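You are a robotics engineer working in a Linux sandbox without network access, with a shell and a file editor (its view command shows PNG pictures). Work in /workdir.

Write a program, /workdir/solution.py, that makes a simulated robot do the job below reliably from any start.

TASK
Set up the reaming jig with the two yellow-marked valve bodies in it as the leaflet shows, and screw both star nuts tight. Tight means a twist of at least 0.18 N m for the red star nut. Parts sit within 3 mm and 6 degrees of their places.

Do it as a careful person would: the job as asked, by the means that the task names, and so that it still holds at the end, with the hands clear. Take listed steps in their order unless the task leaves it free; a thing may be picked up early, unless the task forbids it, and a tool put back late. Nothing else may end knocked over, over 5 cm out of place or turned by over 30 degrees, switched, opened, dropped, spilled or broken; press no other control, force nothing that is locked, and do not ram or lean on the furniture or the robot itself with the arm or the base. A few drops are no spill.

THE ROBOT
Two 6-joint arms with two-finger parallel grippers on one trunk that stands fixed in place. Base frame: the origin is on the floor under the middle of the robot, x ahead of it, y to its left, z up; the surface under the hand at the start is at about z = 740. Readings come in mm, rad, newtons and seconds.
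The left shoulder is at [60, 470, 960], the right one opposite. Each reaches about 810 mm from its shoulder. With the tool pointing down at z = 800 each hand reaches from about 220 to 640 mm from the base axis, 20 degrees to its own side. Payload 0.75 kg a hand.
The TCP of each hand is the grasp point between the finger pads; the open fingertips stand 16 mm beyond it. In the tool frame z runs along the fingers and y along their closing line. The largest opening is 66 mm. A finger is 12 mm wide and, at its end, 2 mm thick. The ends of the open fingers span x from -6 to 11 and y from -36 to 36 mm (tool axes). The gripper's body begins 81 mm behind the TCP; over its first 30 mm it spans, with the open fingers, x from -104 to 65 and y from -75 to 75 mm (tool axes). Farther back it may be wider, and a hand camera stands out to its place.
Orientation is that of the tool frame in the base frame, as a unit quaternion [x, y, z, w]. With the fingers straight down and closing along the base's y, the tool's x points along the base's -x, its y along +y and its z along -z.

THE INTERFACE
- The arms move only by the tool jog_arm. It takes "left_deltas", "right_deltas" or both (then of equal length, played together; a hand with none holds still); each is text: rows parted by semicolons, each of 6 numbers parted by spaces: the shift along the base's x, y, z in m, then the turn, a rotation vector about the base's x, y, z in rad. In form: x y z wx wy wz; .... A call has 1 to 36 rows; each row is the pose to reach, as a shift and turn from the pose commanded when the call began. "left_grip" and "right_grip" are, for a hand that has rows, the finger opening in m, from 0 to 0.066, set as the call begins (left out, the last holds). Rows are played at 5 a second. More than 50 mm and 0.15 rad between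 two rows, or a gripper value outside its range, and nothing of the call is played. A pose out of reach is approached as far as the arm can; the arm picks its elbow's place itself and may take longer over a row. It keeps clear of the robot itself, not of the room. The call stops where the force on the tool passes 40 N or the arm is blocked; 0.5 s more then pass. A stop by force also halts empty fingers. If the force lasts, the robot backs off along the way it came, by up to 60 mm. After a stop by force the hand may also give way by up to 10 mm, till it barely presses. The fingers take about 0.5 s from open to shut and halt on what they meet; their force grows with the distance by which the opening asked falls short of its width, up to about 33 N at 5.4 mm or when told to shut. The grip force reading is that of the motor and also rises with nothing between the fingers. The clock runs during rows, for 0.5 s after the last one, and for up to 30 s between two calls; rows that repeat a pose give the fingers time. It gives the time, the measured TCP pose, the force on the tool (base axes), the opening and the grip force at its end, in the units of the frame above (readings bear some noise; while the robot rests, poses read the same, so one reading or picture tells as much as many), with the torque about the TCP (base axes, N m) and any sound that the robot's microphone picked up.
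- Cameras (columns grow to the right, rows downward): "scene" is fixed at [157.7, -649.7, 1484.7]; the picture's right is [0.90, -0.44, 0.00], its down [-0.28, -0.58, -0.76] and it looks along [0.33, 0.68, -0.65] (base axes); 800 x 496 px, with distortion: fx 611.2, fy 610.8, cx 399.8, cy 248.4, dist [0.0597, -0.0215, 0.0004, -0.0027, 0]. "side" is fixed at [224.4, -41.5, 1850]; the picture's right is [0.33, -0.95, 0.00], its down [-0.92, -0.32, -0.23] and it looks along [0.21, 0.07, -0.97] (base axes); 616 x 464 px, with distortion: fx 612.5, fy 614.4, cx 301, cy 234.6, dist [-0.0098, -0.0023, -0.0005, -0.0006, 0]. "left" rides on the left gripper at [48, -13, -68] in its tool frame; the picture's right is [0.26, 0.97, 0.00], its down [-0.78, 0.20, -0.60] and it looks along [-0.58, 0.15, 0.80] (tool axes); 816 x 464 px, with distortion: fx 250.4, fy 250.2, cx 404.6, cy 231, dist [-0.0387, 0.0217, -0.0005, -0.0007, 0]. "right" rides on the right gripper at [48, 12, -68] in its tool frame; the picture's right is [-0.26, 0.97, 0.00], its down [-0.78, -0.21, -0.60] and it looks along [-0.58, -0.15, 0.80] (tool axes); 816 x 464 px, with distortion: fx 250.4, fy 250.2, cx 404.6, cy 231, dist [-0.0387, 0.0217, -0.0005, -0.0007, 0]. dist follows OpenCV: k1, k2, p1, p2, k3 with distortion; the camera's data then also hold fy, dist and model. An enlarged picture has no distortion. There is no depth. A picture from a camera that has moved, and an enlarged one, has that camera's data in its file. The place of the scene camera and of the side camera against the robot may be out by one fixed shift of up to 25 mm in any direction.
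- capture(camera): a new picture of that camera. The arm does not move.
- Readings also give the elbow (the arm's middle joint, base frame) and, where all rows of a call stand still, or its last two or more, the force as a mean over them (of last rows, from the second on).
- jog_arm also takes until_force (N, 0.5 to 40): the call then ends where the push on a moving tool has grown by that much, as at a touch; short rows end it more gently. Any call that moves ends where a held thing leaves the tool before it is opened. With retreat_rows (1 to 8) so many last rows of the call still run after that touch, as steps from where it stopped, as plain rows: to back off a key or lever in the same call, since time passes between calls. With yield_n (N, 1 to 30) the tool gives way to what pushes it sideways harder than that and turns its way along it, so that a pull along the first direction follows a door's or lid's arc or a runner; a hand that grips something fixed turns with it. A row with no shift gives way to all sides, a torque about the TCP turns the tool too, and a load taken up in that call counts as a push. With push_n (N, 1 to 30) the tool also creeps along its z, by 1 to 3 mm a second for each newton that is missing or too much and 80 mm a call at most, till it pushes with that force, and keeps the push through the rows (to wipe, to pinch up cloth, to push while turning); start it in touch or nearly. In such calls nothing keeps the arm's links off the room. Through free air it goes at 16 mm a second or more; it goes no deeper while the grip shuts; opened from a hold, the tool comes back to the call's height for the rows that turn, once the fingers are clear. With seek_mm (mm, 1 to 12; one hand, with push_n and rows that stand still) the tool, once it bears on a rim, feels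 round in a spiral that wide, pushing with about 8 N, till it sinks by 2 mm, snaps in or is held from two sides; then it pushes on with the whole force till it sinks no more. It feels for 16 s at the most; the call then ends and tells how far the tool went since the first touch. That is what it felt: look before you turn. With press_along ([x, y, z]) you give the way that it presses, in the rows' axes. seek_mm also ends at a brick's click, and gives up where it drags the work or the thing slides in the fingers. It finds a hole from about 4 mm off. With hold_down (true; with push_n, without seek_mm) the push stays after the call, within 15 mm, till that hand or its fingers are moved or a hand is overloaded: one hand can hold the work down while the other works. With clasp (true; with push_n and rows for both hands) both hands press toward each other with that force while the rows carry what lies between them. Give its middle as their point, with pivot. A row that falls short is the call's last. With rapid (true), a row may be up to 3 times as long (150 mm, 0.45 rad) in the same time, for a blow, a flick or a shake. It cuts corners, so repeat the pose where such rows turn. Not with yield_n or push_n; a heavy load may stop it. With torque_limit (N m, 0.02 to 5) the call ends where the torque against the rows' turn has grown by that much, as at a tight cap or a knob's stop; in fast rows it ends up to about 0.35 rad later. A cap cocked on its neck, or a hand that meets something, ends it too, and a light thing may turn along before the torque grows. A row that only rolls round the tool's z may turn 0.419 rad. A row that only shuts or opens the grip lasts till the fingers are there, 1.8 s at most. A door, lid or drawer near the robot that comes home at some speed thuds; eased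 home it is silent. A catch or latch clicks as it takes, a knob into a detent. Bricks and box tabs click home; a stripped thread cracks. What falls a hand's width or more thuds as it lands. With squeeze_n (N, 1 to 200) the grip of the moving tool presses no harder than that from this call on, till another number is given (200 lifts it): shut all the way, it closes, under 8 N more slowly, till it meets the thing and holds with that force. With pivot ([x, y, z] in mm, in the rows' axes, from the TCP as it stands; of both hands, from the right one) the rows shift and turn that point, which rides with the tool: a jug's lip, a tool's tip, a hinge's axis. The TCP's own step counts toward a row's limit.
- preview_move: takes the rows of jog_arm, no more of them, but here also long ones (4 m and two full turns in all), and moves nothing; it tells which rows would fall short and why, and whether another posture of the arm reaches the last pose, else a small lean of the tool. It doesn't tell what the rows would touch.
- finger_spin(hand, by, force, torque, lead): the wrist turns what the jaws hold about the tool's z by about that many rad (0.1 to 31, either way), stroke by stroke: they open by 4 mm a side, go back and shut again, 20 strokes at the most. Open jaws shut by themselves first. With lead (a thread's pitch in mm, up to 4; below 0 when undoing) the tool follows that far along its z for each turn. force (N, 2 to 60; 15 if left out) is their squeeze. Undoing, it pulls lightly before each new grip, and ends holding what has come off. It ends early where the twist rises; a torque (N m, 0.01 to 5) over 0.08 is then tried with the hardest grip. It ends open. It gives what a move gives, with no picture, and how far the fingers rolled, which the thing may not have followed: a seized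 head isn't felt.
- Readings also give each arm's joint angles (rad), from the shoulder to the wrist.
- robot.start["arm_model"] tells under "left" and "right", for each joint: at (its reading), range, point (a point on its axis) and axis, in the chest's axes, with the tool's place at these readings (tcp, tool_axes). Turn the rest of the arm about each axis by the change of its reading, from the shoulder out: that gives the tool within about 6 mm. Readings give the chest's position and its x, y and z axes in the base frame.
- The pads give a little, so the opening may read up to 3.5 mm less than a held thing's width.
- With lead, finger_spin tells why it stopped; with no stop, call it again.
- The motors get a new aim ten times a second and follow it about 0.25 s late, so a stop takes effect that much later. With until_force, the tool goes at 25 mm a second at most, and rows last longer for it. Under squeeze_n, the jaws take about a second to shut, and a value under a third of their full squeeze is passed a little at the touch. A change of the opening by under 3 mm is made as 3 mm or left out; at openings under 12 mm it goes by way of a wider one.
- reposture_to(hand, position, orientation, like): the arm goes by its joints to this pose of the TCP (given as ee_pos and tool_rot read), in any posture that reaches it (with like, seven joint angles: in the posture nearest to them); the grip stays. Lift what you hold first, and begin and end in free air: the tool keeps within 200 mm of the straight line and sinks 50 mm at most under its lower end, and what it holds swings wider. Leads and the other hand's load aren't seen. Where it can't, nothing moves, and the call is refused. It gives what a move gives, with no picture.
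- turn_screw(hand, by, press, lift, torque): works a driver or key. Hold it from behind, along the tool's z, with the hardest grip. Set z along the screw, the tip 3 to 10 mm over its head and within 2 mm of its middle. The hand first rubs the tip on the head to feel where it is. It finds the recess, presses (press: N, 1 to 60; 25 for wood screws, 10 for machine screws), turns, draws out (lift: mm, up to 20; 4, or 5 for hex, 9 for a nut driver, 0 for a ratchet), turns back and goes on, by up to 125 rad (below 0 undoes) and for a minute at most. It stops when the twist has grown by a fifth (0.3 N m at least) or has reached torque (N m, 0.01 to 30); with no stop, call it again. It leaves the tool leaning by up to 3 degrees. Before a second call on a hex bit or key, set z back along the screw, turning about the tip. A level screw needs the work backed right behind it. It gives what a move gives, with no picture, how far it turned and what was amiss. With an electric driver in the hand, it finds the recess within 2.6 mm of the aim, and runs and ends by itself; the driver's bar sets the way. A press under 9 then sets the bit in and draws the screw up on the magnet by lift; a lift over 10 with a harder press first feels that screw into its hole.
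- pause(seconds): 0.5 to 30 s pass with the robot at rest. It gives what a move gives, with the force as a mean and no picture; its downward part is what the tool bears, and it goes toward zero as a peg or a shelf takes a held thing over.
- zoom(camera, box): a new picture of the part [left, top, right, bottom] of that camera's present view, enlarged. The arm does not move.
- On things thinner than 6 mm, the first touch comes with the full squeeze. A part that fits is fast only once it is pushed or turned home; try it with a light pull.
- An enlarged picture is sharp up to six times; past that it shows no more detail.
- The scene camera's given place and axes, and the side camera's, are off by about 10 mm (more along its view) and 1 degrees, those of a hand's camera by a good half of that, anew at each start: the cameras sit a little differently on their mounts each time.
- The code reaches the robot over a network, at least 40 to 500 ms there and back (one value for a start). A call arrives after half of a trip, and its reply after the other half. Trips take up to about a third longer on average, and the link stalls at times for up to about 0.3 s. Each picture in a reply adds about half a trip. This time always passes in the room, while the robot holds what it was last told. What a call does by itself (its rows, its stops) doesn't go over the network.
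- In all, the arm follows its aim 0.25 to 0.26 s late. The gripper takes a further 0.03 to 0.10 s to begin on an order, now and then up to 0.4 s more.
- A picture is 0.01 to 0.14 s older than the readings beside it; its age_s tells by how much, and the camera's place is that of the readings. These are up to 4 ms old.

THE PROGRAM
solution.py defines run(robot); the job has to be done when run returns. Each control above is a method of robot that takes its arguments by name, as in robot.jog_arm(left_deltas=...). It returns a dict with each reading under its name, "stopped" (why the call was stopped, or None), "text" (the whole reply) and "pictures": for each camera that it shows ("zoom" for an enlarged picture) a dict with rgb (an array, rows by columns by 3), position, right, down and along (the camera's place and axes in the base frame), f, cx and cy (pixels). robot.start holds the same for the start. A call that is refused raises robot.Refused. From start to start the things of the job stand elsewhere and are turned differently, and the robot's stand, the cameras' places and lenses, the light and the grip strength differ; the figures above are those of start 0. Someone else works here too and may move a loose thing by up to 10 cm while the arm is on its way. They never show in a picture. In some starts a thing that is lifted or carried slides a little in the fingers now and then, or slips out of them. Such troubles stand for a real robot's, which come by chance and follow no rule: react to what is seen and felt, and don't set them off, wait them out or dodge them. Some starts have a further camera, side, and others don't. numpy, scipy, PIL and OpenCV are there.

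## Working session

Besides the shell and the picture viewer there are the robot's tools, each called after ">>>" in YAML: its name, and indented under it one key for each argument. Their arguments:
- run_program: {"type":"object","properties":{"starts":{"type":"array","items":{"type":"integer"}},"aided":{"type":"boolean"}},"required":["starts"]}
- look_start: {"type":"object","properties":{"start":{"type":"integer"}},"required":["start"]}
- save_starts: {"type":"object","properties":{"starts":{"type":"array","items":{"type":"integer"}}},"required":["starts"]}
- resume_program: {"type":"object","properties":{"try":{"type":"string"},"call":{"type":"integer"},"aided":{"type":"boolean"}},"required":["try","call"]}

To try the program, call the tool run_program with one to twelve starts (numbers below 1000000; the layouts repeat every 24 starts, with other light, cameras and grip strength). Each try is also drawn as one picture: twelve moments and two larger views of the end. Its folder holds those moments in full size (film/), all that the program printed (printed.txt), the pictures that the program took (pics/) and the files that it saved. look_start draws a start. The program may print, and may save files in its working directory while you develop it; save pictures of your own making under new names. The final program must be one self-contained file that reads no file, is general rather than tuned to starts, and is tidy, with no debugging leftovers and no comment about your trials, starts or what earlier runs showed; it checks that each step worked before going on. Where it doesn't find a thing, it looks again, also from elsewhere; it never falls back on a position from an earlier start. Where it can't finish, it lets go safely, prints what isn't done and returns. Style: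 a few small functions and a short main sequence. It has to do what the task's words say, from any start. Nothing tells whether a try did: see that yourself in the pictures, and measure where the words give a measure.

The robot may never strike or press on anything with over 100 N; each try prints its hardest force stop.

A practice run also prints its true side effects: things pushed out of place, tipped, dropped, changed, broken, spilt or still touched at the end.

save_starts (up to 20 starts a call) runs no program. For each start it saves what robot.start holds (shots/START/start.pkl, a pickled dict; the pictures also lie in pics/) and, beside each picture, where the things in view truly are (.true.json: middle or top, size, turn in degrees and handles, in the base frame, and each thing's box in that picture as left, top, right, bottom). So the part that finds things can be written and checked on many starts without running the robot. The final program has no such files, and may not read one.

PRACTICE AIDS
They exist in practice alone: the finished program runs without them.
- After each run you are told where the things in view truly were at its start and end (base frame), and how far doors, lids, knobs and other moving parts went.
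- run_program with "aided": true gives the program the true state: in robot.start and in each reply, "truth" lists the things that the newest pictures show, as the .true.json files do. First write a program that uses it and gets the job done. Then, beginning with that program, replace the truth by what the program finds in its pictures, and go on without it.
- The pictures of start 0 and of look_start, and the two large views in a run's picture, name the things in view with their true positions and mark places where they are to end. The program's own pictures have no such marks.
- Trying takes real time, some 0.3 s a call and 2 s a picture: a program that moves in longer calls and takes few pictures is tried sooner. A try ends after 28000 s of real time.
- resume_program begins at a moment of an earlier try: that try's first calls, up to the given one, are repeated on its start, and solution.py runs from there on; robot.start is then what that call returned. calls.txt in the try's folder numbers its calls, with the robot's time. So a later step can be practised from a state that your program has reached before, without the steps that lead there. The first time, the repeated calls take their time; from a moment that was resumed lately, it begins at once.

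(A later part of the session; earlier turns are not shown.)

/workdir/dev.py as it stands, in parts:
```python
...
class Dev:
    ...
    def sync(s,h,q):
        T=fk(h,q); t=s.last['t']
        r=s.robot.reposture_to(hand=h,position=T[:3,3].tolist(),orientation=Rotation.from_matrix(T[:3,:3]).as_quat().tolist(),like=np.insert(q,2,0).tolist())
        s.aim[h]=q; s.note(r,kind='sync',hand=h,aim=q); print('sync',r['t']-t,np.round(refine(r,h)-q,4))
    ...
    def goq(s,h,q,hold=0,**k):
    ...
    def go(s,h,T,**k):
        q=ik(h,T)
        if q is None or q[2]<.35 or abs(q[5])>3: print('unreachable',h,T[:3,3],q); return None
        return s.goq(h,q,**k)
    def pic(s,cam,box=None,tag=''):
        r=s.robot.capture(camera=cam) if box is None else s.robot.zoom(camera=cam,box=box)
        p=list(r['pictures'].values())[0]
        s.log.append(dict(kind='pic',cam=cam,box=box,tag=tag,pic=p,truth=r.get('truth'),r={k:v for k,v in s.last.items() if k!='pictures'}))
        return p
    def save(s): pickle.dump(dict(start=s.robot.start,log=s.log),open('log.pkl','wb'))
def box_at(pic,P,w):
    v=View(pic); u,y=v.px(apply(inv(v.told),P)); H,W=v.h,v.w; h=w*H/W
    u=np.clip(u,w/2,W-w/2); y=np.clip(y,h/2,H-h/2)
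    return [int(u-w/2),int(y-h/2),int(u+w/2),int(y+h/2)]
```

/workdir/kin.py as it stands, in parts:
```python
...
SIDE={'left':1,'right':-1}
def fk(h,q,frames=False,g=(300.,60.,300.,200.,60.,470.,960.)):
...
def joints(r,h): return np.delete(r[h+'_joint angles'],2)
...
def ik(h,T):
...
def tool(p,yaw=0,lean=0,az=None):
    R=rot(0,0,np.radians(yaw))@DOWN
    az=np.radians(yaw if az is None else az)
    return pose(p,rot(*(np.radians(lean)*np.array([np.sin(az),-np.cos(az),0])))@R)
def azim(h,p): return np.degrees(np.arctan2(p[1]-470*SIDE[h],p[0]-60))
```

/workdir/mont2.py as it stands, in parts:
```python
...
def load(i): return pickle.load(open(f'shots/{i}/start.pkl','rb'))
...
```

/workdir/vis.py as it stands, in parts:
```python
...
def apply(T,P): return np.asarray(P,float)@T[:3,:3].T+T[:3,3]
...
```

```bash
cd /workdir && ls -la && cat vis.py
```

```text
total 168
drwxr-xr-x  8 agent agent  4096 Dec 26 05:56 .
drwxr-xr-x 22 root  root   4096 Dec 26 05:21 ..
drwxr-xr-x  2 agent agent  4096 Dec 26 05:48 __pycache__
-rw-r--r--  1 agent agent  2381 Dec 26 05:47 dev.py
-rw-r--r--  1 agent agent   972 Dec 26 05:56 fric.py
-rw-r--r--  1 agent agent  1108 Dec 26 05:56 fric2.py
-rw-r--r--  1 agent agent  1340 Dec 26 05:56 fric3.py
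-rw-r--r--  1 agent agent  2262 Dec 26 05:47 kin.py
-rw-r--r--  1 agent agent 74904 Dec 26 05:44 layouts.pkl
-rw-r--r--  1 agent agent  2690 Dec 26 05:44 layouts.py
-rw-r--r--  1 agent agent   513 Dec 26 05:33 m.py
-rw-r--r--  1 agent agent  1588 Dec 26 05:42 meas1.py
-rw-r--r--  1 agent agent  1499 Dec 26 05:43 meas2.py
-rw-r--r--  1 agent agent  1234 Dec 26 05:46 meas3.py
-rw-r--r--  1 agent agent   722 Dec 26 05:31 mont.py
-rw-r--r--  1 agent agent   887 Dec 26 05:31 mont2.py
drwxr-xr-x  2 agent agent  4096 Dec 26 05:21 pics
drwxr-xr-x 10 agent agent  4096 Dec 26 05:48 runs
drwxr-xr-x 26 agent agent  4096 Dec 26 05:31 shots
-rw-r--r--  1 agent agent  1506 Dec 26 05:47 solution.py
drwxr-xr-x  3 agent agent  4096 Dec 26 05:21 start0
drwxr-xr-x  2 agent agent  4096 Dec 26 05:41 view
-rw-r--r--  1 agent agent  7552 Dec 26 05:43 vis.py
import numpy as np, cv2
from scipy.spatial import ConvexHull
from scipy.spatial.transform import Rotation

def pose(p=(0,0,0), R=np.eye(3)):
    T=np.eye(4); T[:3,:3]=R; T[:3,3]=p; return T
def rot(*v): return Rotation.from_rotvec(v).as_matrix()
def flat(x,y,z=0.,yaw=0.): return pose((x,y,z),rot(0,0,yaw))
def twist(d): return pose(d[:3],rot(*d[3:]))
def untwist(T): return np.r_[T[:3,3],Rotation.from_matrix(T[:3,:3]).as_rotvec()]
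def apply(T,P): return np.asarray(P,float)@T[:3,:3].T+T[:3,3]
inv=np.linalg.inv
def unit(v): return v/np.maximum(np.linalg.norm(v,axis=-1,keepdims=True),1e-9)

class View:
    def __init__(s,pic):
        s.rgb=pic['rgb']; s.h,s.w=s.rgb.shape[:2]
        s.f=np.array([pic['f'],pic.get('fy',pic['f'])]); s.c=np.array([pic['cx'],pic['cy']])
        s.dist=np.array(pic.get('dist',np.zeros(5)),float)
        R=np.c_[pic['right'],pic['down'],pic['along']]
        s.told=pose(pic['position'],Rotation.from_matrix(R).as_matrix())
        s.img=cv2.GaussianBlur(np.sqrt(s.rgb.astype(np.float32)+8)*16,(0,0),0.6)
    def px(s,P):
        z=np.maximum(P[...,2],1.); x,y=P[...,0]/z,P[...,1]/z
        k1,k2,p1,p2,_=s.dist; r=np.minimum(x*x+y*y,5.); g=1+k1*r+k2*r*r
        return np.stack([x*g+2*p1*x*y+p2*(r+2*x*x),y*g+p1*(r+2*y*y)+2*p2*x*y],-1)*s.f+s.c
    def rays(s,uv):
        K=np.array([[s.f[0],0,s.c[0]],[0,s.f[1],s.c[1]],[0,0,1]])
        xy=cv2.undistortPointsIter(np.array(uv,float).reshape(-1,1,2),K,s.dist,None,None,(3,40,1e-7))[:,0]
        return np.c_[xy,np.ones(len(xy))]
    def inside(s,uv,m=2): return (uv[...,0]>m)&(uv[...,0]<s.w-1-m)&(uv[...,1]>m)&(uv[...,1]<s.h-1-m)

def ring(r,z,n=24,at=(0,0)):
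    a=np.arange(n)*2*np.pi/n
    return np.c_[at[0]+r*np.cos(a),at[1]+r*np.sin(a),np.full(n,float(z))]
def rectangle(w,d,z,at=(0,0)):
    return np.array([[at[0]+a*w/2,at[1]+b*d/2,z] for a,b in((-1,-1),(1,-1),(1,1),(-1,1))],float)

class Shape:
    def __init__(s): s.P=np.zeros((0,3)); s.D=np.zeros((0,3)); s.tag=[]; s.limbs=[]; s.solids=[]
    def line(s,a,b,step=2.,tag=''):
        a,b=np.array(a,float),np.array(b,float); n=max(1,round(np.linalg.norm(b-a)/step))
        s.P=np.r_[s.P,a+np.outer((np.arange(n)+.5)/n,b-a)]; s.D=np.r_[s.D,np.tile(unit(b-a),(n,1))]; s.tag+=[tag]*n
        return s
    def loop(s,C,step=2.,tag=''):
        for a,b in zip(C,np.roll(C,-1,0)): s.line(a,b,step,tag)
        return s
    def circle(s,r,z,at=(0,0),T=np.eye(4),step=1.5,tag=''):
        n=max(12,int(2*np.pi*r/step)); C=apply(T,ring(r,z,n,at))
        s.P=np.r_[s.P,C]; s.D=np.r_[s.D,unit(np.roll(C,-1,0)-np.roll(C,1,0))]; s.tag+=[tag]*n
        return s
    def solid(s,pts):
        s.solids.append((np.array(pts,float),np.unique(ConvexHull(pts).equations.round(5),axis=0))); return s
    def prism(s,C,h,step=2.,tag=''):
        top=C+h; s.loop(C,step,tag+'b').loop(top,step,tag+'t').solid(np.r_[C,top])
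        for a,b in zip(C,top): s.line(a,b,step,tag+'v')
        return s
    def round(s,r,z0,z1,at=(0,0),T=np.eye(4),rims=(0,1),r1=None,tag=''):
        r1=r if r1 is None else r1
        for k in rims: s.circle((r,r1)[k],(z0,z1)[k],at,T,tag=tag+'bt'[k])
        s.limbs.append((T@flat(*at),r,r1,z0,z1,tag+'l'))
        return s.solid(apply(T,np.r_[ring(r,z0,24,at),ring(r1,z1,24,at)]))
    def edges(s,eye):
        P,D,tag=[s.P],[s.D],list(s.tag)
        for T,r0,r1,z0,z1,t in s.limbs:
            e=apply(inv(T),eye); d=np.hypot(*e[:2]); r=r0+(r1-r0)*(e[2]-z0)/(z1-z0)
            if abs(r)>=d or z1-z0<1.5: continue
            k=(np.arange(int((z1-z0)/1.5))+.5)[:,None]/int((z1-z0)/1.5)
            for a in np.arctan2(e[1],e[0])+np.array([-1,1])*np.arccos(r/d):
                A,B=apply(T,[[r0*np.cos(a),r0*np.sin(a),z0],[r1*np.cos(a),r1*np.sin(a),z1]])
                P.append(A+k*(B-A)); D.append(np.tile(unit(B-A),(len(k),1))); tag+=[t]*len(k)
        return np.concatenate(P),np.concatenate(D),np.array(tag)
    def hides(s,eye,P,margin):
        out=np.zeros(len(P),bool)
        for _,E in s.solids:
            a=-(E[:,:3]@eye+E[:,3]-margin); b=(P-eye)@E[:,:3].T
            t=a/np.where(np.abs(b)<1e-9,1e-9,b)
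            out|=np.maximum(np.where(b<0,t,0).max(1),0)<np.minimum(np.where(b>=0,t,1).min(1),1)
        return out

def visible(view,shape,T,others=(),mask=None):
    eye=inv(T)[:3,3]; P,D,tag=shape.edges(eye); C=apply(T,P); uv=view.px(C)
    ok=(C[:,2]>10)&view.inside(uv)
    if mask is not None:
        i=np.clip(uv,0,[view.w-1,view.h-1]).astype(int); ok&=~mask[i[:,1],i[:,0]]
    ok[ok]=~shape.hides(eye,P[ok],-.15)
    for o,To in others:
        To=inv(To); ok[ok]=~o.hides(To[:3,3],apply(To,C[ok]),1.)
    return P[ok],D[ok],tag[ok]

def search(view,T,P,D,reach,img=None,signed=False):
    C=apply(T,P); uv=view.px(C); t=view.px(apply(T,P+.2*D))-uv; dens=np.linalg.norm(t,axis=1)*10; t=unit(t); n=np.c_[-t[:,1],t[:,0]]
    G=np.stack([((view.px(C+.1*T[:3,k])-uv)*n).sum(1)*10 for k in range(3)],1)
    J=np.c_[G,np.cross(P,G)]
    s=np.arange(-reach-1,reach+1.01,.5)
    prof=0
    for k in(-1,0,1):
        m=(uv[:,None]+s[None,:,None]*n[:,None]+k*t[:,None]).astype(np.float32)
        prof=prof+cv2.remap(view.img if img is None else img,m,None,cv2.INTER_LINEAR,borderMode=cv2.BORDER_REPLICATE)/3
    g=prof[:,2:]-prof[:,:-2]
    e=np.sqrt((g*g).mean(2)) if g.ndim==3 else np.maximum(g,0) if signed else np.abs(g)
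    a,b,c=e[:,:-2],e[:,1:-1],e[:,2:]
    peak=(b>a)&(b>=c)
    off=s[2:-2]+.25*(a-c)/np.minimum(a-2*b+c,-1e-6)*peak
    return J,off,b*peak,np.minimum(dens/2,1),uv,n

def fit(view,shape,T,sigma,reaches,others=(),mask=None,img=None,signed=False,floor=4.):
    T0=T; W=np.diag(1/np.array(sigma,float)**2) if np.ndim(sigma)==1 else inv(sigma)
    for reach in reaches:
        P,D,tag=visible(view,shape,T,others,mask)
        if len(P)<6: return T,0.,W,None
        J,off,e,dens,uv,n=search(view,T,P,D,reach,img,signed)
        q=e**2/(e**2+(2.5*floor)**2)*np.sqrt(e/np.maximum(e.max(1,keepdims=True),1e-6))*(e>floor*.6)
        d0=untwist(inv(T0)@T); d=np.zeros(6)
        for sg in np.geomspace(max(reach/2,.7),max(reach/6,.6),6):
            for _ in range(2):
                k=q*np.exp(-.5*((off-(J@d)[:,None])/sg)**2); tot=k.sum(1)+1e-9
                w=dens*tot/(tot+.15)/(sg*1.5)**2
                H=(J.T*w)@J+W
                d=np.linalg.solve(H,(J.T*w)@((k*off).sum(1)/tot)-W@d0)
        T=T@twist(d)
    res=(k*off).sum(1)/tot-J@d
    return T,float((dens*(tot>.15)).sum()/dens.sum()),H,dict(res=res,w=tot/(tot+.15),tag=tag,uv=uv+n*(J@d)[:,None],n=n,P=P,D=D,J=J)

def draw(view,shape,T,im=None,k=2,others=(),mask=None,col=(0,0,255)):
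    if im is None: im=cv2.resize(view.rgb[:,:,::-1],None,fx=k,fy=k,interpolation=cv2.INTER_CUBIC)
    P,D,_=visible(view,shape,T,others,mask)
    for u in (view.px(apply(T,P))+.5)*k-.5: cv2.circle(im,(int(u[0]*16),int(u[1]*16)),10,col,-1,cv2.LINE_AA,4)
    return im

POCKETS=[(-77,10,90),(-23,10,90),(23,10,90),(77,10,90),(-50,-17,0),(50,-17,0)]
def make_jig(stud=97.):
    s=Shape().prism(rectangle(300,100,-20),np.array([0,0,20.]),3,'plate')
    for x,y,a in POCKETS: s.loop(rectangle(*((17.6,33.6) if a else (33.6,17.6)),0,(x,y)),tag='pocket')
    for x in(-1,1):
        s.circle(7.5,0,(132*x,10),tag='hole').round(4,4,stud-1,(102*x,10),rims=(1,),tag='stud').round(7,0,4,(102*x,10),tag='foot')
        for y in(-1,1): s.prism(ring(5.4,0,6)[:,[1,0,2]]+[138*x,39*y,0],np.array([0,0,3.]),tag='bolt')
    return s
def make_plate():
    return Shape().loop(rectangle(300,100,0),4)
def greenness(rgb):
    f=np.log(cv2.GaussianBlur(rgb.astype(np.float32),(0,0),1.)+10)
    return (f[...,1]-f[...,0])*200
```

```bash
cd /workdir && cat kin.py && cat dev.py && cat solution.py && cat m.py
```

```text
from vis import *
from scipy.optimize import least_squares
SIDE={'left':1,'right':-1}
def fk(h,q,frames=False,g=(300.,60.,300.,200.,60.,470.,960.)):
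    s=SIDE[h]
    T=pose((g[4],s*g[5],g[6]),rot(0,0,-s*q[0])); F=[T]
    T=T@pose(R=rot(0,q[1],0)); F.append(T)
    T=T@pose((g[1],0,g[0]),rot(0,q[2]-np.pi/2,0)); F.append(T)
    T=T@pose((g[2],0,0),rot(-s*q[3],0,0)); F.append(T)
    T=T@pose(R=rot(0,q[4],0)); F.append(T)
    T=T@pose((g[3],0,0),rot(-s*q[5],0,0)); F.append(T)
    T=T@pose(R=rot(0,np.pi/2,0))
    return (T,F) if frames else T
def joints(r,h): return np.delete(r[h+'_joint angles'],2)
def read(r,h): return pose(r[h+'_ee_pos'],Rotation.from_quat(r[h+'_tool_rot']).as_matrix())
if __name__=='__main__':
    import pickle
    np.set_printoptions(precision=3,suppress=True,linewidth=180)
    L=pickle.load(open('runs/005_start0/log.pkl','rb'))
    for h in SIDE:
        R=[l['r'] for l in L['log'] if l['kind']=='move' and l['hand']==h]
        for r in R[:3]+R[12:13]: print(joints(r,h),untwist(inv(read(r,h))@fk(h,joints(r,h))),r[h+'_elbow'],fk(h,joints(r,h),True)[1][2][:3,3])
        m=L['start']['arm_model'][h]; P=np.array(m['point']); print(np.linalg.norm(np.diff(np.r_[P,[m['tcp']]],axis=0),axis=1))
def ik(h,T):
    s=SIDE[h]; W=T[:3,3]-200*T[:3,2]-[60,470*s,960]
    r=np.hypot(W[0],W[1]); d=np.hypot(r,W[2]); U=np.hypot(60,300)
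    c=(d*d-U*U-300**2)/(2*U*300)
    if c>1: return None
    b=np.arccos(c); a1=np.arctan2(W[2],r)+np.arctan2(300*np.sin(b),U+300*c)
    q=np.array([-s*np.arctan2(W[1],W[0]),np.arctan2(300,60)-a1,b+np.arctan2(60,300),0,0,0])
    M=(rot(0,0,-s*q[0])@rot(0,q[1]+q[2]-np.pi/2,0)).T@T[:3,:3]@rot(0,-np.pi/2,0)
    q[3:]=-s*np.arctan2(M[1,0],-M[2,0]),np.arccos(M[0,0]),-s*np.arctan2(M[0,1],M[0,2])
    return q
def refine(r,h):
    q0=joints(r,h)
    def f(q):
        T,F=fk(h,q,True); return np.r_[(q-q0)/.0003,(T[:3,3]-r[h+'_ee_pos'])/.04,(F[2][:3,3]-r[h+'_elbow'])/.06]
    return least_squares(f,q0,method='lm').x
DOWN=np.diag([-1.,1,-1])
def tool(p,yaw=0,lean=0,az=None):
    R=rot(0,0,np.radians(yaw))@DOWN
    az=np.radians(yaw if az is None else az)
    return pose(p,rot(*(np.radians(lean)*np.array([np.sin(az),-np.cos(az),0])))@R)
def azim(h,p): return np.degrees(np.arctan2(p[1]-470*SIDE[h],p[0]-60))
import time, pickle
from kin import *
def rows(a): return '; '.join(' '.join(f'{v:.6f}' for v in r) for r in a)
class Dev:
    def __init__(s,robot):
        s.robot=robot; s.log=[]; s.last=robot.start
        s.aim={h:refine(s.last,h) for h in SIDE}
    def note(s,r,**k):
        s.last=r; s.log.append(dict(r={a:b for a,b in r.items() if a!='pictures'},**k))
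        if r['stopped']: print('STOP',r['stopped'])
        return r
    def sync(s,h,q):
        T=fk(h,q); t=s.last['t']
        r=s.robot.reposture_to(hand=h,position=T[:3,3].tolist(),orientation=Rotation.from_matrix(T[:3,:3]).as_quat().tolist(),like=np.insert(q,2,0).tolist())
        s.aim[h]=q; s.note(r,kind='sync',hand=h,aim=q); print('sync',r['t']-t,np.round(refine(r,h)-q,4))
    def play(s,h,Q,grip=None,tag='',**k):
        T0=fk(h,s.aim[h]); a=[]
        for q in Q:
            T=fk(h,q); a.append(np.r_[(T[:3,3]-T0[:3,3])/1000,Rotation.from_matrix(T[:3,:3]@T0[:3,:3].T).as_rotvec()])
        if grip is not None: k[h+'_grip']=grip/1000
        r=s.robot.jog_arm(**{h+'_deltas':rows(a)},**k); s.aim[h]=Q[-1]
        return s.note(r,kind='move',hand=h,aim=Q[-1],n=len(Q),tag=tag)
    def goq(s,h,q,hold=0,**k):
        q0=s.aim[h]; n=1
        while True:
            Q=[q0+(q-q0)*i/n for i in range(n+1)]; T=[fk(h,x) for x in Q]
            D=np.array([untwist(inv(a)@b) for a,b in zip(T,T[1:])])
            if np.linalg.norm(D[:,:3],axis=1).max()<45 and np.linalg.norm(D[:,3:],axis=1).max()<.14: break
            n+=1
        Q=Q[1:]+[q]*hold
        for i in range(0,len(Q),36): r=s.play(h,Q[i:i+36],**k)
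        return r
    def go(s,h,T,**k):
        q=ik(h,T)
        if q is None or q[2]<.35 or abs(q[5])>3: print('unreachable',h,T[:3,3],q); return None
        return s.goq(h,q,**k)
    def pic(s,cam,box=None,tag=''):
        r=s.robot.capture(camera=cam) if box is None else s.robot.zoom(camera=cam,box=box)
        p=list(r['pictures'].values())[0]
        s.log.append(dict(kind='pic',cam=cam,box=box,tag=tag,pic=p,truth=r.get('truth'),r={k:v for k,v in s.last.items() if k!='pictures'}))
        return p
    def save(s): pickle.dump(dict(start=s.robot.start,log=s.log),open('log.pkl','wb'))
def box_at(pic,P,w):
    v=View(pic); u,y=v.px(apply(inv(v.told),P)); H,W=v.h,v.w; h=w*H/W
    u=np.clip(u,w/2,W-w/2); y=np.clip(y,h/2,H-h/2)
    return [int(u-w/2),int(y-h/2),int(u+w/2),int(y+h/2)]
import sys; sys.path.insert(0,'/workdir')
from dev import *
def run(robot):
    d=Dev(robot); rng=np.random.default_rng(1); t0=time.time()
    park={h:ik(h,tool([300,480*SIDE[h],1000])) for h in SIDE}
    for h in SIDE: d.sync(h,park[h])
    for h in SIDE:
        s=SIDE[h]
        for T in (tool([450,90*s,900],-40*s),tool([500,0,930],-47*s,30),tool([380,330*s,900],60*s)):
            d.go(h,T); q0=d.aim[h].copy()
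            for i in range(24):
                dq=rng.choice([-1,1],6)*rng.choice([.004,.008,.015,.03],6)*[.6,.8,1.2,1.5,1.5,1.5]
                q=d.aim[h]+dq; q=np.where(np.abs(q-q0)>.07,d.aim[h]-dq,q)
                n=rng.choice([1,2,4]); a=d.aim[h]
                d.play(h,[a+(q-a)*(k+1)/n for k in range(n)],tag='id')
                if i%6==5: d.play(h,[q]*3,tag='hold')
        d.goq(h,park[h]); print('id',time.time()-t0)
    for h in SIDE:
        s=SIDE[h]
        for p,yaw,lean in(([400,60,1000],0,-15),([440,100,960],0,0),([440,100,930],0,0),([470,60,930],0,20),([470,60,930],180,20),([470,60,930],130,20),([470,60,930],-130,20),([470,0,930],180,40),([470,0,930],0,35),([470,60,930],60,25),([470,60,930],-60,25),([450,110,930],50,0),([400,200,930],0,20),([330,60,930],40*s,0,),([350,150,1020],0,0)):
            p=[p[0],p[1]*s if h=='left' else 40-p[1]*1.0-(0 if lean else 40),p[2]]; az=azim(h,p)
            if yaw==180: yaw=163
            if d.go(h,tool(p,az+yaw,lean,az),hold=1): d.pic(h,tag='calib')
        d.goq(h,park[h]); print('cal',time.time()-t0)
    d.save()
import cv2,sys,numpy as np
out=sys.argv[1]; nc=int(sys.argv[2]); fs=sys.argv[3:]
ims=[cv2.imread(f) for f in fs]
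h=max(i.shape[0] for i in ims); w=max(i.shape[1] for i in ims)
def pad(i,f):
    o=np.zeros((h,w,3),np.uint8); o[:i.shape[0],:i.shape[1]]=i
    cv2.putText(o,f.split('/')[-1][:-4],(4,14),0,0.5,(0,255,255),1)
    return o
ims=[pad(i,f) for i,f in zip(ims,fs)]
while len(ims)%nc: ims.append(np.zeros((h,w,3),np.uint8))
cv2.imwrite(out,np.vstack([np.hstack(ims[j:j+nc]) for j in range(0,len(ims),nc)]))
```

View /workdir/start0/pics/000_side.png

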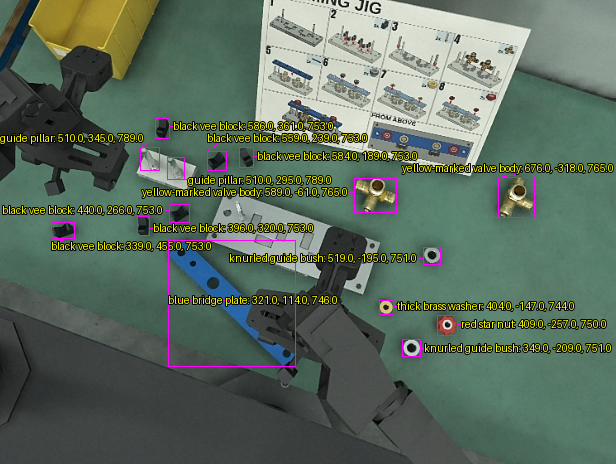

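View /workdir/start0/pics/000_scene.png

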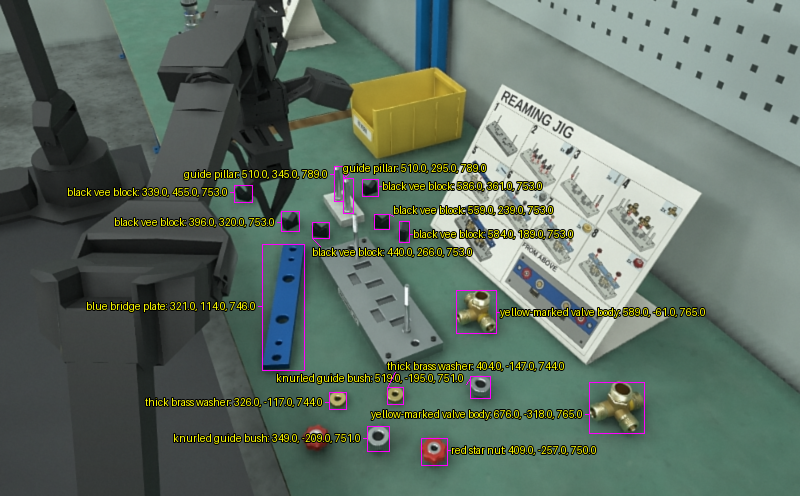

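```bash
cd /workdir && cat meas2.py meas3.py layouts.py; ls view; python -c "
import pickle,numpy as np
L=pickle.load(open('layouts.pkl','rb'))
print(L[0].keys() if isinstance(L[0],dict) else type(L[0]))
for t in L[0]['things']: print(t)
"
```

```text
import pickle,sys
from vis import *
run=sys.argv[1]
L=pickle.load(open(f'runs/{run}/log.pkl','rb'))
pics=[l for l in L['log'] if l['kind']=='pic']
jig=make_jig(); plate=make_plate()
TJ=flat(460,48,760,np.radians(-90))
out=[];ims=[]
for l in pics:
    if l['tag']!='calib': continue
    v=View(l['pic']); T=inv(v.told)@TJ
    mask=cv2.dilate(cv2.morphologyEx((v.rgb.max(2)<60).astype(np.uint8),cv2.MORPH_OPEN,np.ones((9,9),np.uint8)),np.ones((7,7),np.uint8))>0
    g=v.rgb.astype(np.float32); G=np.clip(90-greenness(v.rgb),0,90)*np.clip(g.mean(2)/90,0,1)
    best=None
    for dx in(0,-12,12):
      for dy in(0,-12,12):
        T1,sc,H,_=fit(v,plate,T@flat(dx,dy),[20,20,10,.07,.07,.07],[40,20,10],mask=mask,img=G,signed=False,floor=3)
        T1,sc,H,info=fit(v,jig,T1,[20,20,10,.07,.07,.07],[8,4,2],mask=mask)
        if best is None or sc>best[1]: best=(T1,sc,H,info)
        if best[1]>.7: break
      if best[1]>.7: break
    T1,sc,H,info=best
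    E=inv(v.told)@TJ@inv(T1)
    print(l['cam'],np.round(l['r'][l['cam']+'_ee_pos']),'sc %.2f'%sc,len(info['res']),'rms %.2f'%np.sqrt(np.average(info['res']**2,weights=info['w'])),np.round(E[:3,3],1),np.round(np.degrees(untwist(E)[3:]),2),np.round(np.sqrt(np.diag(inv(H)))*[1,1,1,57,57,57],2))
    out.append(dict(cam=l['cam'],r=l['r'],told=v.told,T=T1,sc=sc,H=H))
    ims.append(draw(v,jig,T1,k=1,mask=mask)[:300])
pickle.dump(out,open(f'runs/{run}/cal.pkl','wb'))
cv2.imwrite('view/a.png',np.vstack([np.hstack(ims[j:j+2]) for j in range(0,12,2)]))
from kin import *
import pickle,sys
np.set_printoptions(precision=2,suppress=True,linewidth=180)
def refine(r,h):
    q0=joints(r,h)
    f=lambda q:np.r_[(q-q0)/.0003,(fk(h,q)[:3,3]-r[h+'_ee_pos'])/.04,(fk(h,q,True)[1][2][:3,3]-r[h+'_elbow'])/.06]
    return least_squares(f,q0).x
for run in('005_start0','005_start24'):
    C=pickle.load(open(f'runs/{run}/cal.pkl','rb'))
    for h in SIDE:
        D=[c for c in C if c['cam']==h and c['sc']>.7]
        Q=[refine(c['r'],h) for c in D]
        M=[untwist(inv(fk(h,q))@c['told']) for c,q in zip(D,Q)]
        M0=twist(np.median(M,0)); print(run,h,np.median(M,0),np.std(M,0)*[1,1,1,57,57,57])
        def res(x,raw=False):
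            TJ=flat(460+x[12],49+x[13],760,-np.pi/2); out=[]
            for c,q in zip(D,Q):
                Tc=fk(h,q+x[:6])@M0@twist(x[6:12])
                e=untwist(inv(Tc)@TJ@inv(c['T'])); out.append(e*[1,1,1,57.3,57.3,57.3] if raw else e/[.5,.5,.5,.003,.003,.003])
            if raw: return np.array(out)
            return np.r_[np.ravel(out),x[:6]/.03,x[6:9]/6,x[9:12]/.03,x[12:]/1]
        x=least_squares(res,np.zeros(14),loss='soft_l1').x
        print('dq',np.degrees(x[:6]),'mount',x[6:9],np.degrees(x[9:12]),x[12:]); print(np.c_[res(x,True),Q])
import pickle,json
from vis import *
from scipy.optimize import least_squares
jig=make_jig(); plate=make_plate()
OUT={}
def ortho(v,Tc,z,res=2.,x0=150,x1=1000,y0=-700,y1=750):
    X,Y=np.meshgrid(np.arange(x0,x1,res),np.arange(y0,y1,res),indexing='ij')
    uv=v.px(apply(inv(Tc),np.stack([X,Y,np.full(X.shape,z)],-1)))
    return cv2.remap(v.rgb,uv.astype(np.float32),None,cv2.INTER_LINEAR)
ims=[]
for i in range(24):
    S=pickle.load(open(f'shots/{i}/start.pkl','rb')); things={}
    for c in('scene','side','left','right'):
        for t in json.load(open(f'shots/{i}/pics/000_{c}.true.json'))['things']: things[(t['name'],tuple(t['centre']))]=t
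    best=None; cams={}
    for c in('scene','side'):
        v=View(S['pictures'][c]); tr=[t for t in json.load(open(f'shots/{i}/pics/000_{c}.true.json'))['things'] if 'box' in t and t['size'][0]<40 and t['size'][2]<40]
        P=np.array([t['centre'] for t in tr]); U=np.array([[(t['box'][0]+t['box'][2]-1)/2,(t['box'][1]+t['box'][3]-1)/2] for t in tr])
        r=least_squares(lambda d:np.r_[(v.px(apply(inv(v.told@twist(d)),P))-U).ravel(),d[:3]/15,d[3:]/.015],np.zeros(6),loss='cauchy',x_scale=[10]*3+[.01]*3)
        Tc=v.told@twist(r.x); cams[c]=Tc
        o=ortho(v,Tc,760); g=greenness(o); m=((g<np.median(g[50:300,100:600])-35)&(o.mean(2)>70)).astype(np.float32)
        for yaw in range(-110,-69,3):
            k=np.zeros((201,201),np.float32)
            for w,d,val in((330,130,-.7),(300,100,1)):
                C=apply(flat(0,0,0,np.radians(yaw)),rectangle(w,d,0))[:,[1,0]]/2+100; cv2.fillConvexPoly(k,C.round().astype(np.int32),val)
            sc=cv2.filter2D(m,-1,k)[100:240,230:500]; a,b=np.unravel_index(sc.argmax(),sc.shape)
            if best is None or sc.max()>best[0]: best=(sc.max(),c,v,Tc,flat(150+2*(a+100),-700+2*(b+230),760,np.radians(yaw)))
    _,c,v,Tc,TJ=best
    T,sc,H,info=fit(v,jig,inv(Tc)@TJ,[10,10,.1,.001,.001,.1],[8,4,2]); TJ=Tc@T
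    yaw=np.arctan2(TJ[1,0],TJ[0,0]); TJ=flat(TJ[0,3],TJ[1,3],760,yaw)
    OUT[i]=dict(jig=TJ,things=list(things.values()),cams=cams)
    d=lambda p:'%d/%d'%(np.hypot(p[0]-60,p[1]-470),np.hypot(p[0]-60,p[1]+470))
    print(i,c,'%.2f'%sc,TJ[:2,3].round(),round(np.degrees(yaw)),'|',' '.join(d(apply(TJ,[x,10,0])) for x in(-132,-102,-77,-50,0,50,77,102,132)))
    o=ortho(View(S['pictures'][c]),Tc,740,res=3)[::-1,::-1,::-1].copy()
    for y in(470,-470):
        for r in(600,700): cv2.circle(o,(int((750-y)/3),int((1000-60)/3)),int(r/3),(0,255,255) if r==600 else (0,120,255),1)
    cv2.putText(o,str(i),(5,20),0,.7,(0,0,255),2); ims.append(o)
pickle.dump(OUT,open('layouts.pkl','wb'))
cv2.imwrite('view/a.png',np.vstack([np.hstack(ims[j:j+4]) for j in range(0,24,4)]))
a.png
b.png
c.png
scene0.png
scene1.png
scene2.png
scene3.png
side0.png
side1.png
dict_keys(['jig', 'things', 'cams'])
{'name': 'black vee block', 'centre': [440.0, 266.0, 753.0], 'size': [30.0, 14.0, 26.0], 'yaw': -36.0, 'tilt': 0, 'foot_top_z': [740.0, 766.0], 'box': [611, 128, 630, 134]}
{'name': 'black vee block', 'centre': [339.0, 455.0, 753.0], 'size': [30.0, 14.0, 26.0], 'yaw': -50.0, 'tilt': 0, 'foot_top_z': [740.0, 766.0], 'box': [811, -45, 898, 15]}
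{'name': 'black vee block', 'centre': [586.0, 361.0, 753.0], 'size': [30.0, 14.0, 26.0], 'yaw': -173.0, 'tilt': 0, 'foot_top_z': [740.0, 766.0]}
{'name': 'black vee block', 'centre': [396.0, 320.0, 753.0], 'size': [30.0, 14.0, 26.0], 'yaw': -159.0, 'tilt': 0, 'foot_top_z': [740.0, 766.0], 'box': [652, 84, 684, 114]}
{'name': 'black vee block', 'centre': [584.0, 189.0, 753.0], 'size': [30.0, 14.0, 26.0], 'yaw': -132.0, 'tilt': 0, 'foot_top_z': [740.0, 766.0]}
{'name': 'black vee block', 'centre': [559.0, 239.0, 753.0], 'size': [30.0, 14.0, 26.0], 'yaw': -32.0, 'tilt': 0, 'foot_top_z': [740.0, 766.0]}
{'name': 'blue bridge plate', 'centre': [321.0, 114.0, 746.0], 'size': [292.0, 40.0, 12.0], 'yaw': 66.0, 'tilt': 0, 'foot_top_z': [740.0, 752.0], 'box': [409, 46, 623, 117]}
{'name': 'yellow-marked valve body', 'centre': [676.0, -318.0, 765.0], 'size': [76.0, 52.0, 51.0], 'yaw': -8.0, 'tilt': 0, 'foot_top_z': [740.0, 791.0], 'box': [320, 287, 347, 318]}
{'name': 'guide pillar', 'centre': [510.0, 345.0, 789.0], 'size': [20.0, 20.0, 91.0], 'yaw': -90.0, 'tilt': 0, 'foot_top_z': [744.0, 835.0]}
{'name': 'knurled guide bush', 'centre': [519.0, -195.0, 751.0], 'size': [30.0, 30.0, 23.0], 'yaw': 137.0, 'tilt': 0, 'foot_top_z': [740.0, 763.0], 'box': [348, 234, 364, 251]}
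{'name': 'thick brass washer', 'centre': [404.0, -147.0, 744.0], 'size': [24.0, 24.0, 8.0], 'yaw': 130.0, 'tilt': 0, 'foot_top_z': [740.0, 748.0], 'box': [352, 175, 366, 190]}
{'name': 'yellow-marked valve body', 'centre': [589.0, -61.0, 765.0], 'size': [76.0, 52.0, 51.0], 'yaw': -95.0, 'tilt': 0, 'foot_top_z': [740.0, 791.0], 'box': [412, 241, 450, 276]}
{'name': 'guide pillar', 'centre': [510.0, 295.0, 789.0], 'size': [20.0, 20.0, 91.0], 'yaw': -90.0, 'tilt': 0, 'foot_top_z': [744.0, 835.0]}
{'name': 'knurled guide bush', 'centre': [349.0, -209.0, 751.0], 'size': [30.0, 30.0, 23.0], 'yaw': 164.0, 'tilt': 0, 'foot_top_z': [740.0, 763.0], 'box': [298, 154, 320, 175]}
{'name': 'thick brass washer', 'centre': [326.0, -117.0, 744.0], 'size': [24.0, 24.0, 8.0], 'yaw': 162.0, 'tilt': 0, 'foot_top_z': [740.0, 748.0], 'box': [350, 123, 367, 140]}
{'name': 'red star nut', 'centre': [409.0, -257.0, 750.0], 'size': [34.0, 34.0, 20.0], 'yaw': 25.0, 'tilt': 0, 'foot_top_z': [740.0, 760.0], 'box': [302, 193, 310, 207]}
```

```bash
cd /workdir && cat > solution.py <<'EOF'
import sys; sys.path.insert(0,'/workdir')
from dev import *
def run(robot):
    d=Dev(robot); t0=time.time()
    park={h:ik(h,tool([300,480*SIDE[h],1000])) for h in SIDE}
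    for h in SIDE: d.sync(h,park[h])
    S=robot.start['pictures']
    things=dict(vee=(440,266,753),vee2=(339,455,753),pillar=(510,320,790),bridge=(321,114,746),valve=(589,-61,765),valve2=(676,-318,765),bush=(349,-209,751),washer=(404,-147,744),nut=(409,-257,750))
    for n in('valve','valve2','pillar'):
        for c in('side','scene'): d.pic(c,box_at(S[c],things[n],110),tag=n)
    for n,P in things.items():
        h='left' if P[1]>0 else 'right'; az=azim(h,P); u=np.array([np.cos(np.radians(az)),np.sin(np.radians(az)),0])
        hi=60 if n=='pillar' else 20 if n[:3]=='val' else 0
        views=[(tool([P[0],P[1],815+hi]-u*(0 if n[:3]!='val' else 20),az,0 if n[:3]!='val' else 35,az),'a'),(tool([P[0],P[1],800+hi*.5]-u*(45+hi*.5),az,30,az),'b')]
        if n=='bridge': views=[(tool([330,114,850],-24,0),'a'),(tool([330,114,800],-24,0),'b')]
        if n=='valve': views.append((tool([P[0],P[1],850]-u*20,az+163,35,az),'c'))
        if n=='valve2': views.append((tool([P[0],P[1],850]-u*20,az+163,35,az),'c'))
        for T,k in views:
            U=T.copy(); U[2,3]=920
            if not d.go(h,U): continue
            if d.go(h,T,hold=1):
                p=d.pic(h,tag=n+k); d.pic(h,box_at(p,P,816 if n=='bridge' else 400 if n=='pillar' else 300 if n[:3]=='val' else 170),tag=n+k+'z')
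            d.go(h,U)
        if n in('bridge',): d.goq(h,park[h])
    for h in SIDE: d.goq(h,park[h])
    print(time.time()-t0)
    for h in SIDE:
        P=[560,60*SIDE[h],1050]; az=azim(h,P); q=ik(h,tool(P,az,89,az)); q[3]=0; print(q)
        for roll,g in((0,66),(0,0),(90,0),(90,66),(-90,66),(45,30),(-45,30),(135,30),(170,30)):
            q=q.copy(); q[5]=np.radians(roll); d.goq(h,q,grip=g,hold=4)
            d.pic('side',box_at(S['side'],apply(fk(h,q),[0,0,-85]),260),tag='hand')
            if h=='right' and roll==90 and g==66: break
        d.goq(h,park[h])
    d.save()
EOF
```

```text
(no output)
```

>>> run_program:
  starts: [0]

```text
start 0: the program ran to its end; ended at 153 s after 127 calls; force stops 1, the hardest at 52 N; side effects: none; picture: runs/007_start0/film.png
truly, at the start (base frame, mm): black vee block middle [440.0, 266.0, 753.0], turned -36.0 degrees; black vee block middle [339.0, 455.0, 753.0], turned -50.0 degrees; black vee block middle [586.0, 361.0, 753.0], turned -173.0 degrees; black vee block middle [396.0, 320.0, 753.0], turned -159.0 degrees; black vee block middle [584.0, 189.0, 753.0], turned -132.0 degrees; black vee block middle [559.0, 239.0, 753.0], turned -32.0 degrees; blue bridge plate middle [321.0, 114.0, 746.0], turned 66.0 degrees; yellow-marked valve body middle [676.0, -318.0, 765.0], turned -8.0 degrees; guide pillar middle [510.0, 345.0, 789.0], turned -90.0 degrees; knurled guide bush middle [519.0, -195.0, 751.0], turned 137.0 degrees; thick brass washer middle [404.0, -147.0, 744.0], turned 130.0 degrees; yellow-marked valve body middle [589.0, -61.0, 765.0], turned -95.0 degrees; guide pillar middle [510.0, 295.0, 789.0], turned -90.0 degrees; knurled guide bush middle [349.0, -209.0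, 751.0], turned 164.0 degrees; thick brass washer middle [326.0, -117.0, 744.0], turned 162.0 degrees; red star nut middle [409.0, -257.0, 750.0], turned 25.0 degrees
truly, at the end (base frame, mm): black vee block middle [440.0, 266.0, 753.0], turned -36.0 degrees; black vee block middle [339.0, 455.0, 753.0], turned -50.0 degrees; black vee block middle [586.0, 361.0, 753.0], turned -173.0 degrees; black vee block middle [396.0, 320.0, 753.0], turned -159.0 degrees; black vee block middle [584.0, 189.0, 753.0], turned -132.0 degrees; black vee block middle [559.0, 239.0, 753.0], turned -32.0 degrees; blue bridge plate middle [321.0, 114.0, 746.0], turned 66.0 degrees; yellow-marked valve body middle [676.0, -318.0, 765.0], turned -8.0 degrees; guide pillar middle [510.0, 345.0, 789.0], turned -90.0 degrees; knurled guide bush middle [519.0, -195.0, 751.0], turned 137.0 degrees; thick brass washer middle [404.0, -147.0, 744.0], turned 130.0 degrees; yellow-marked valve body middle [589.0, -61.0, 765.0], turned -95.0 degrees; guide pillar middle [510.0, 295.0, 789.0], turned -90.0 degrees; knurled guide bush middle [349.0, -209.0, 751.0], turned 164.0 degrees; thick brass washer middle [326.0, -117.0, 744.0], turned 162.0 degrees; red star nut middle [409.0, -257.0, 750.0], turned 25.0 degrees
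sync 1.6 [ 0.0021  0.0146 -0.0021  0.0024  0.0051 -0.0004]
sync 2.4 [ 0.0038  0.0145  0.0007  0.0002  0.0044 -0.0004]
unreachable left [400.35202966 287.28469986 800.        ] [ 0.49268509  0.26736377  2.35381976 -3.14159265  0.00318965 -3.14159265]
unreachable left [294.06489577 457.41586582 800.        ] [ 0.05371173 -0.02787627  2.88988043  3.14159265  0.24401028 -3.14159265]
unreachable right [ 315.6035269  -239.16082865  800.        ] [ 0.73453299  0.18655592  2.50754847 -3.14159265  0.07611052  3.14159265]
unreachable right [ 370.5887209  -280.44298696  800.        ] [ 0.54796969  0.22389887  2.43687316  3.14159265  0.04277815 -3.14159265]
163.11318349838257
[0.68681765 0.45750509 1.63363698 0.         0.50289245 3.14159265]
STOP stopped in row 10 (left hand): the force on the tool passed its limit at 52 N (the readings are from after the stop); the commanded pose is now the measured one
[0.68681765 0.45750509 1.63363698 0.         0.50289245 3.14159265]
```

```bash
cd /workdir && cat > ex1.py <<'EOF'
import pickle
from kin import *
np.set_printoptions(precision=2,suppress=True,linewidth=180)
L=pickle.load(open('runs/007_start0/log.pkl','rb'))
k=0
for i,l in enumerate(L['log']):
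    if l['kind']=='move' and l['r']['stopped']: print(i,l['aim'],joints(l['r'],'left'),l['r']['left_ee_pos'],l['r']['left_wrist_force'],l['n'],L['log'][i-1]['kind'],joints(L['log'][i-1]['r'],'left'))
    if l['kind']=='pic':
        n=f"view/p{k:02d}_{l['tag']}.png"; k+=1; cv2.imwrite(n,l['pic']['rgb'][:,:,::-1]); print(n,end=' ')
EOF
rm -f view/p??_*; python ex1.py; python m.py view/a.png 3 view/p0[0-5]_*
```

```text
view/p00_valve.png view/p01_valve.png view/p02_valve2.png view/p03_valve2.png view/p04_pillar.png view/p05_pillar.png view/p06_veea.png view/p07_veeaz.png view/p08_vee2a.png view/p09_vee2az.png view/p10_pillara.png view/p11_pillaraz.png view/p12_pillarb.png view/p13_pillarbz.png view/p14_bridgea.png view/p15_bridgeaz.png view/p16_bridgeb.png view/p17_bridgebz.png view/p18_valvea.png view/p19_valveaz.png view/p20_valveb.png view/p21_valvebz.png view/p22_valvec.png view/p23_valvecz.png view/p24_valve2a.png view/p25_valve2az.png view/p26_valve2b.png view/p27_valve2bz.png view/p28_valve2c.png view/p29_valve2cz.png view/p30_busha.png view/p31_bushaz.png view/p32_washera.png view/p33_washeraz.png view/p34_washerb.png view/p35_washerbz.png view/p36_nuta.png view/p37_nutaz.png view/p38_hand.png view/p39_hand.png view/p40_hand.png view/p41_hand.png 107 [ 0.69  0.46  1.63  0.    0.5  -1.57] [0.74 0.47 1.66 0.02 0.56 0.64] [452.2, 110.9, 863.1] [-3.3, 2.6, -0.8] 27 pic [0.69 0.47 1.64 0.01 0.5  1.57]
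view/p42_hand.png view/p43_hand.png view/p44_hand.png view/p45_hand.png view/p46_hand.png view/p47_hand.png view/p48_hand.png view/p49_hand.png view/p50_hand.png 
```

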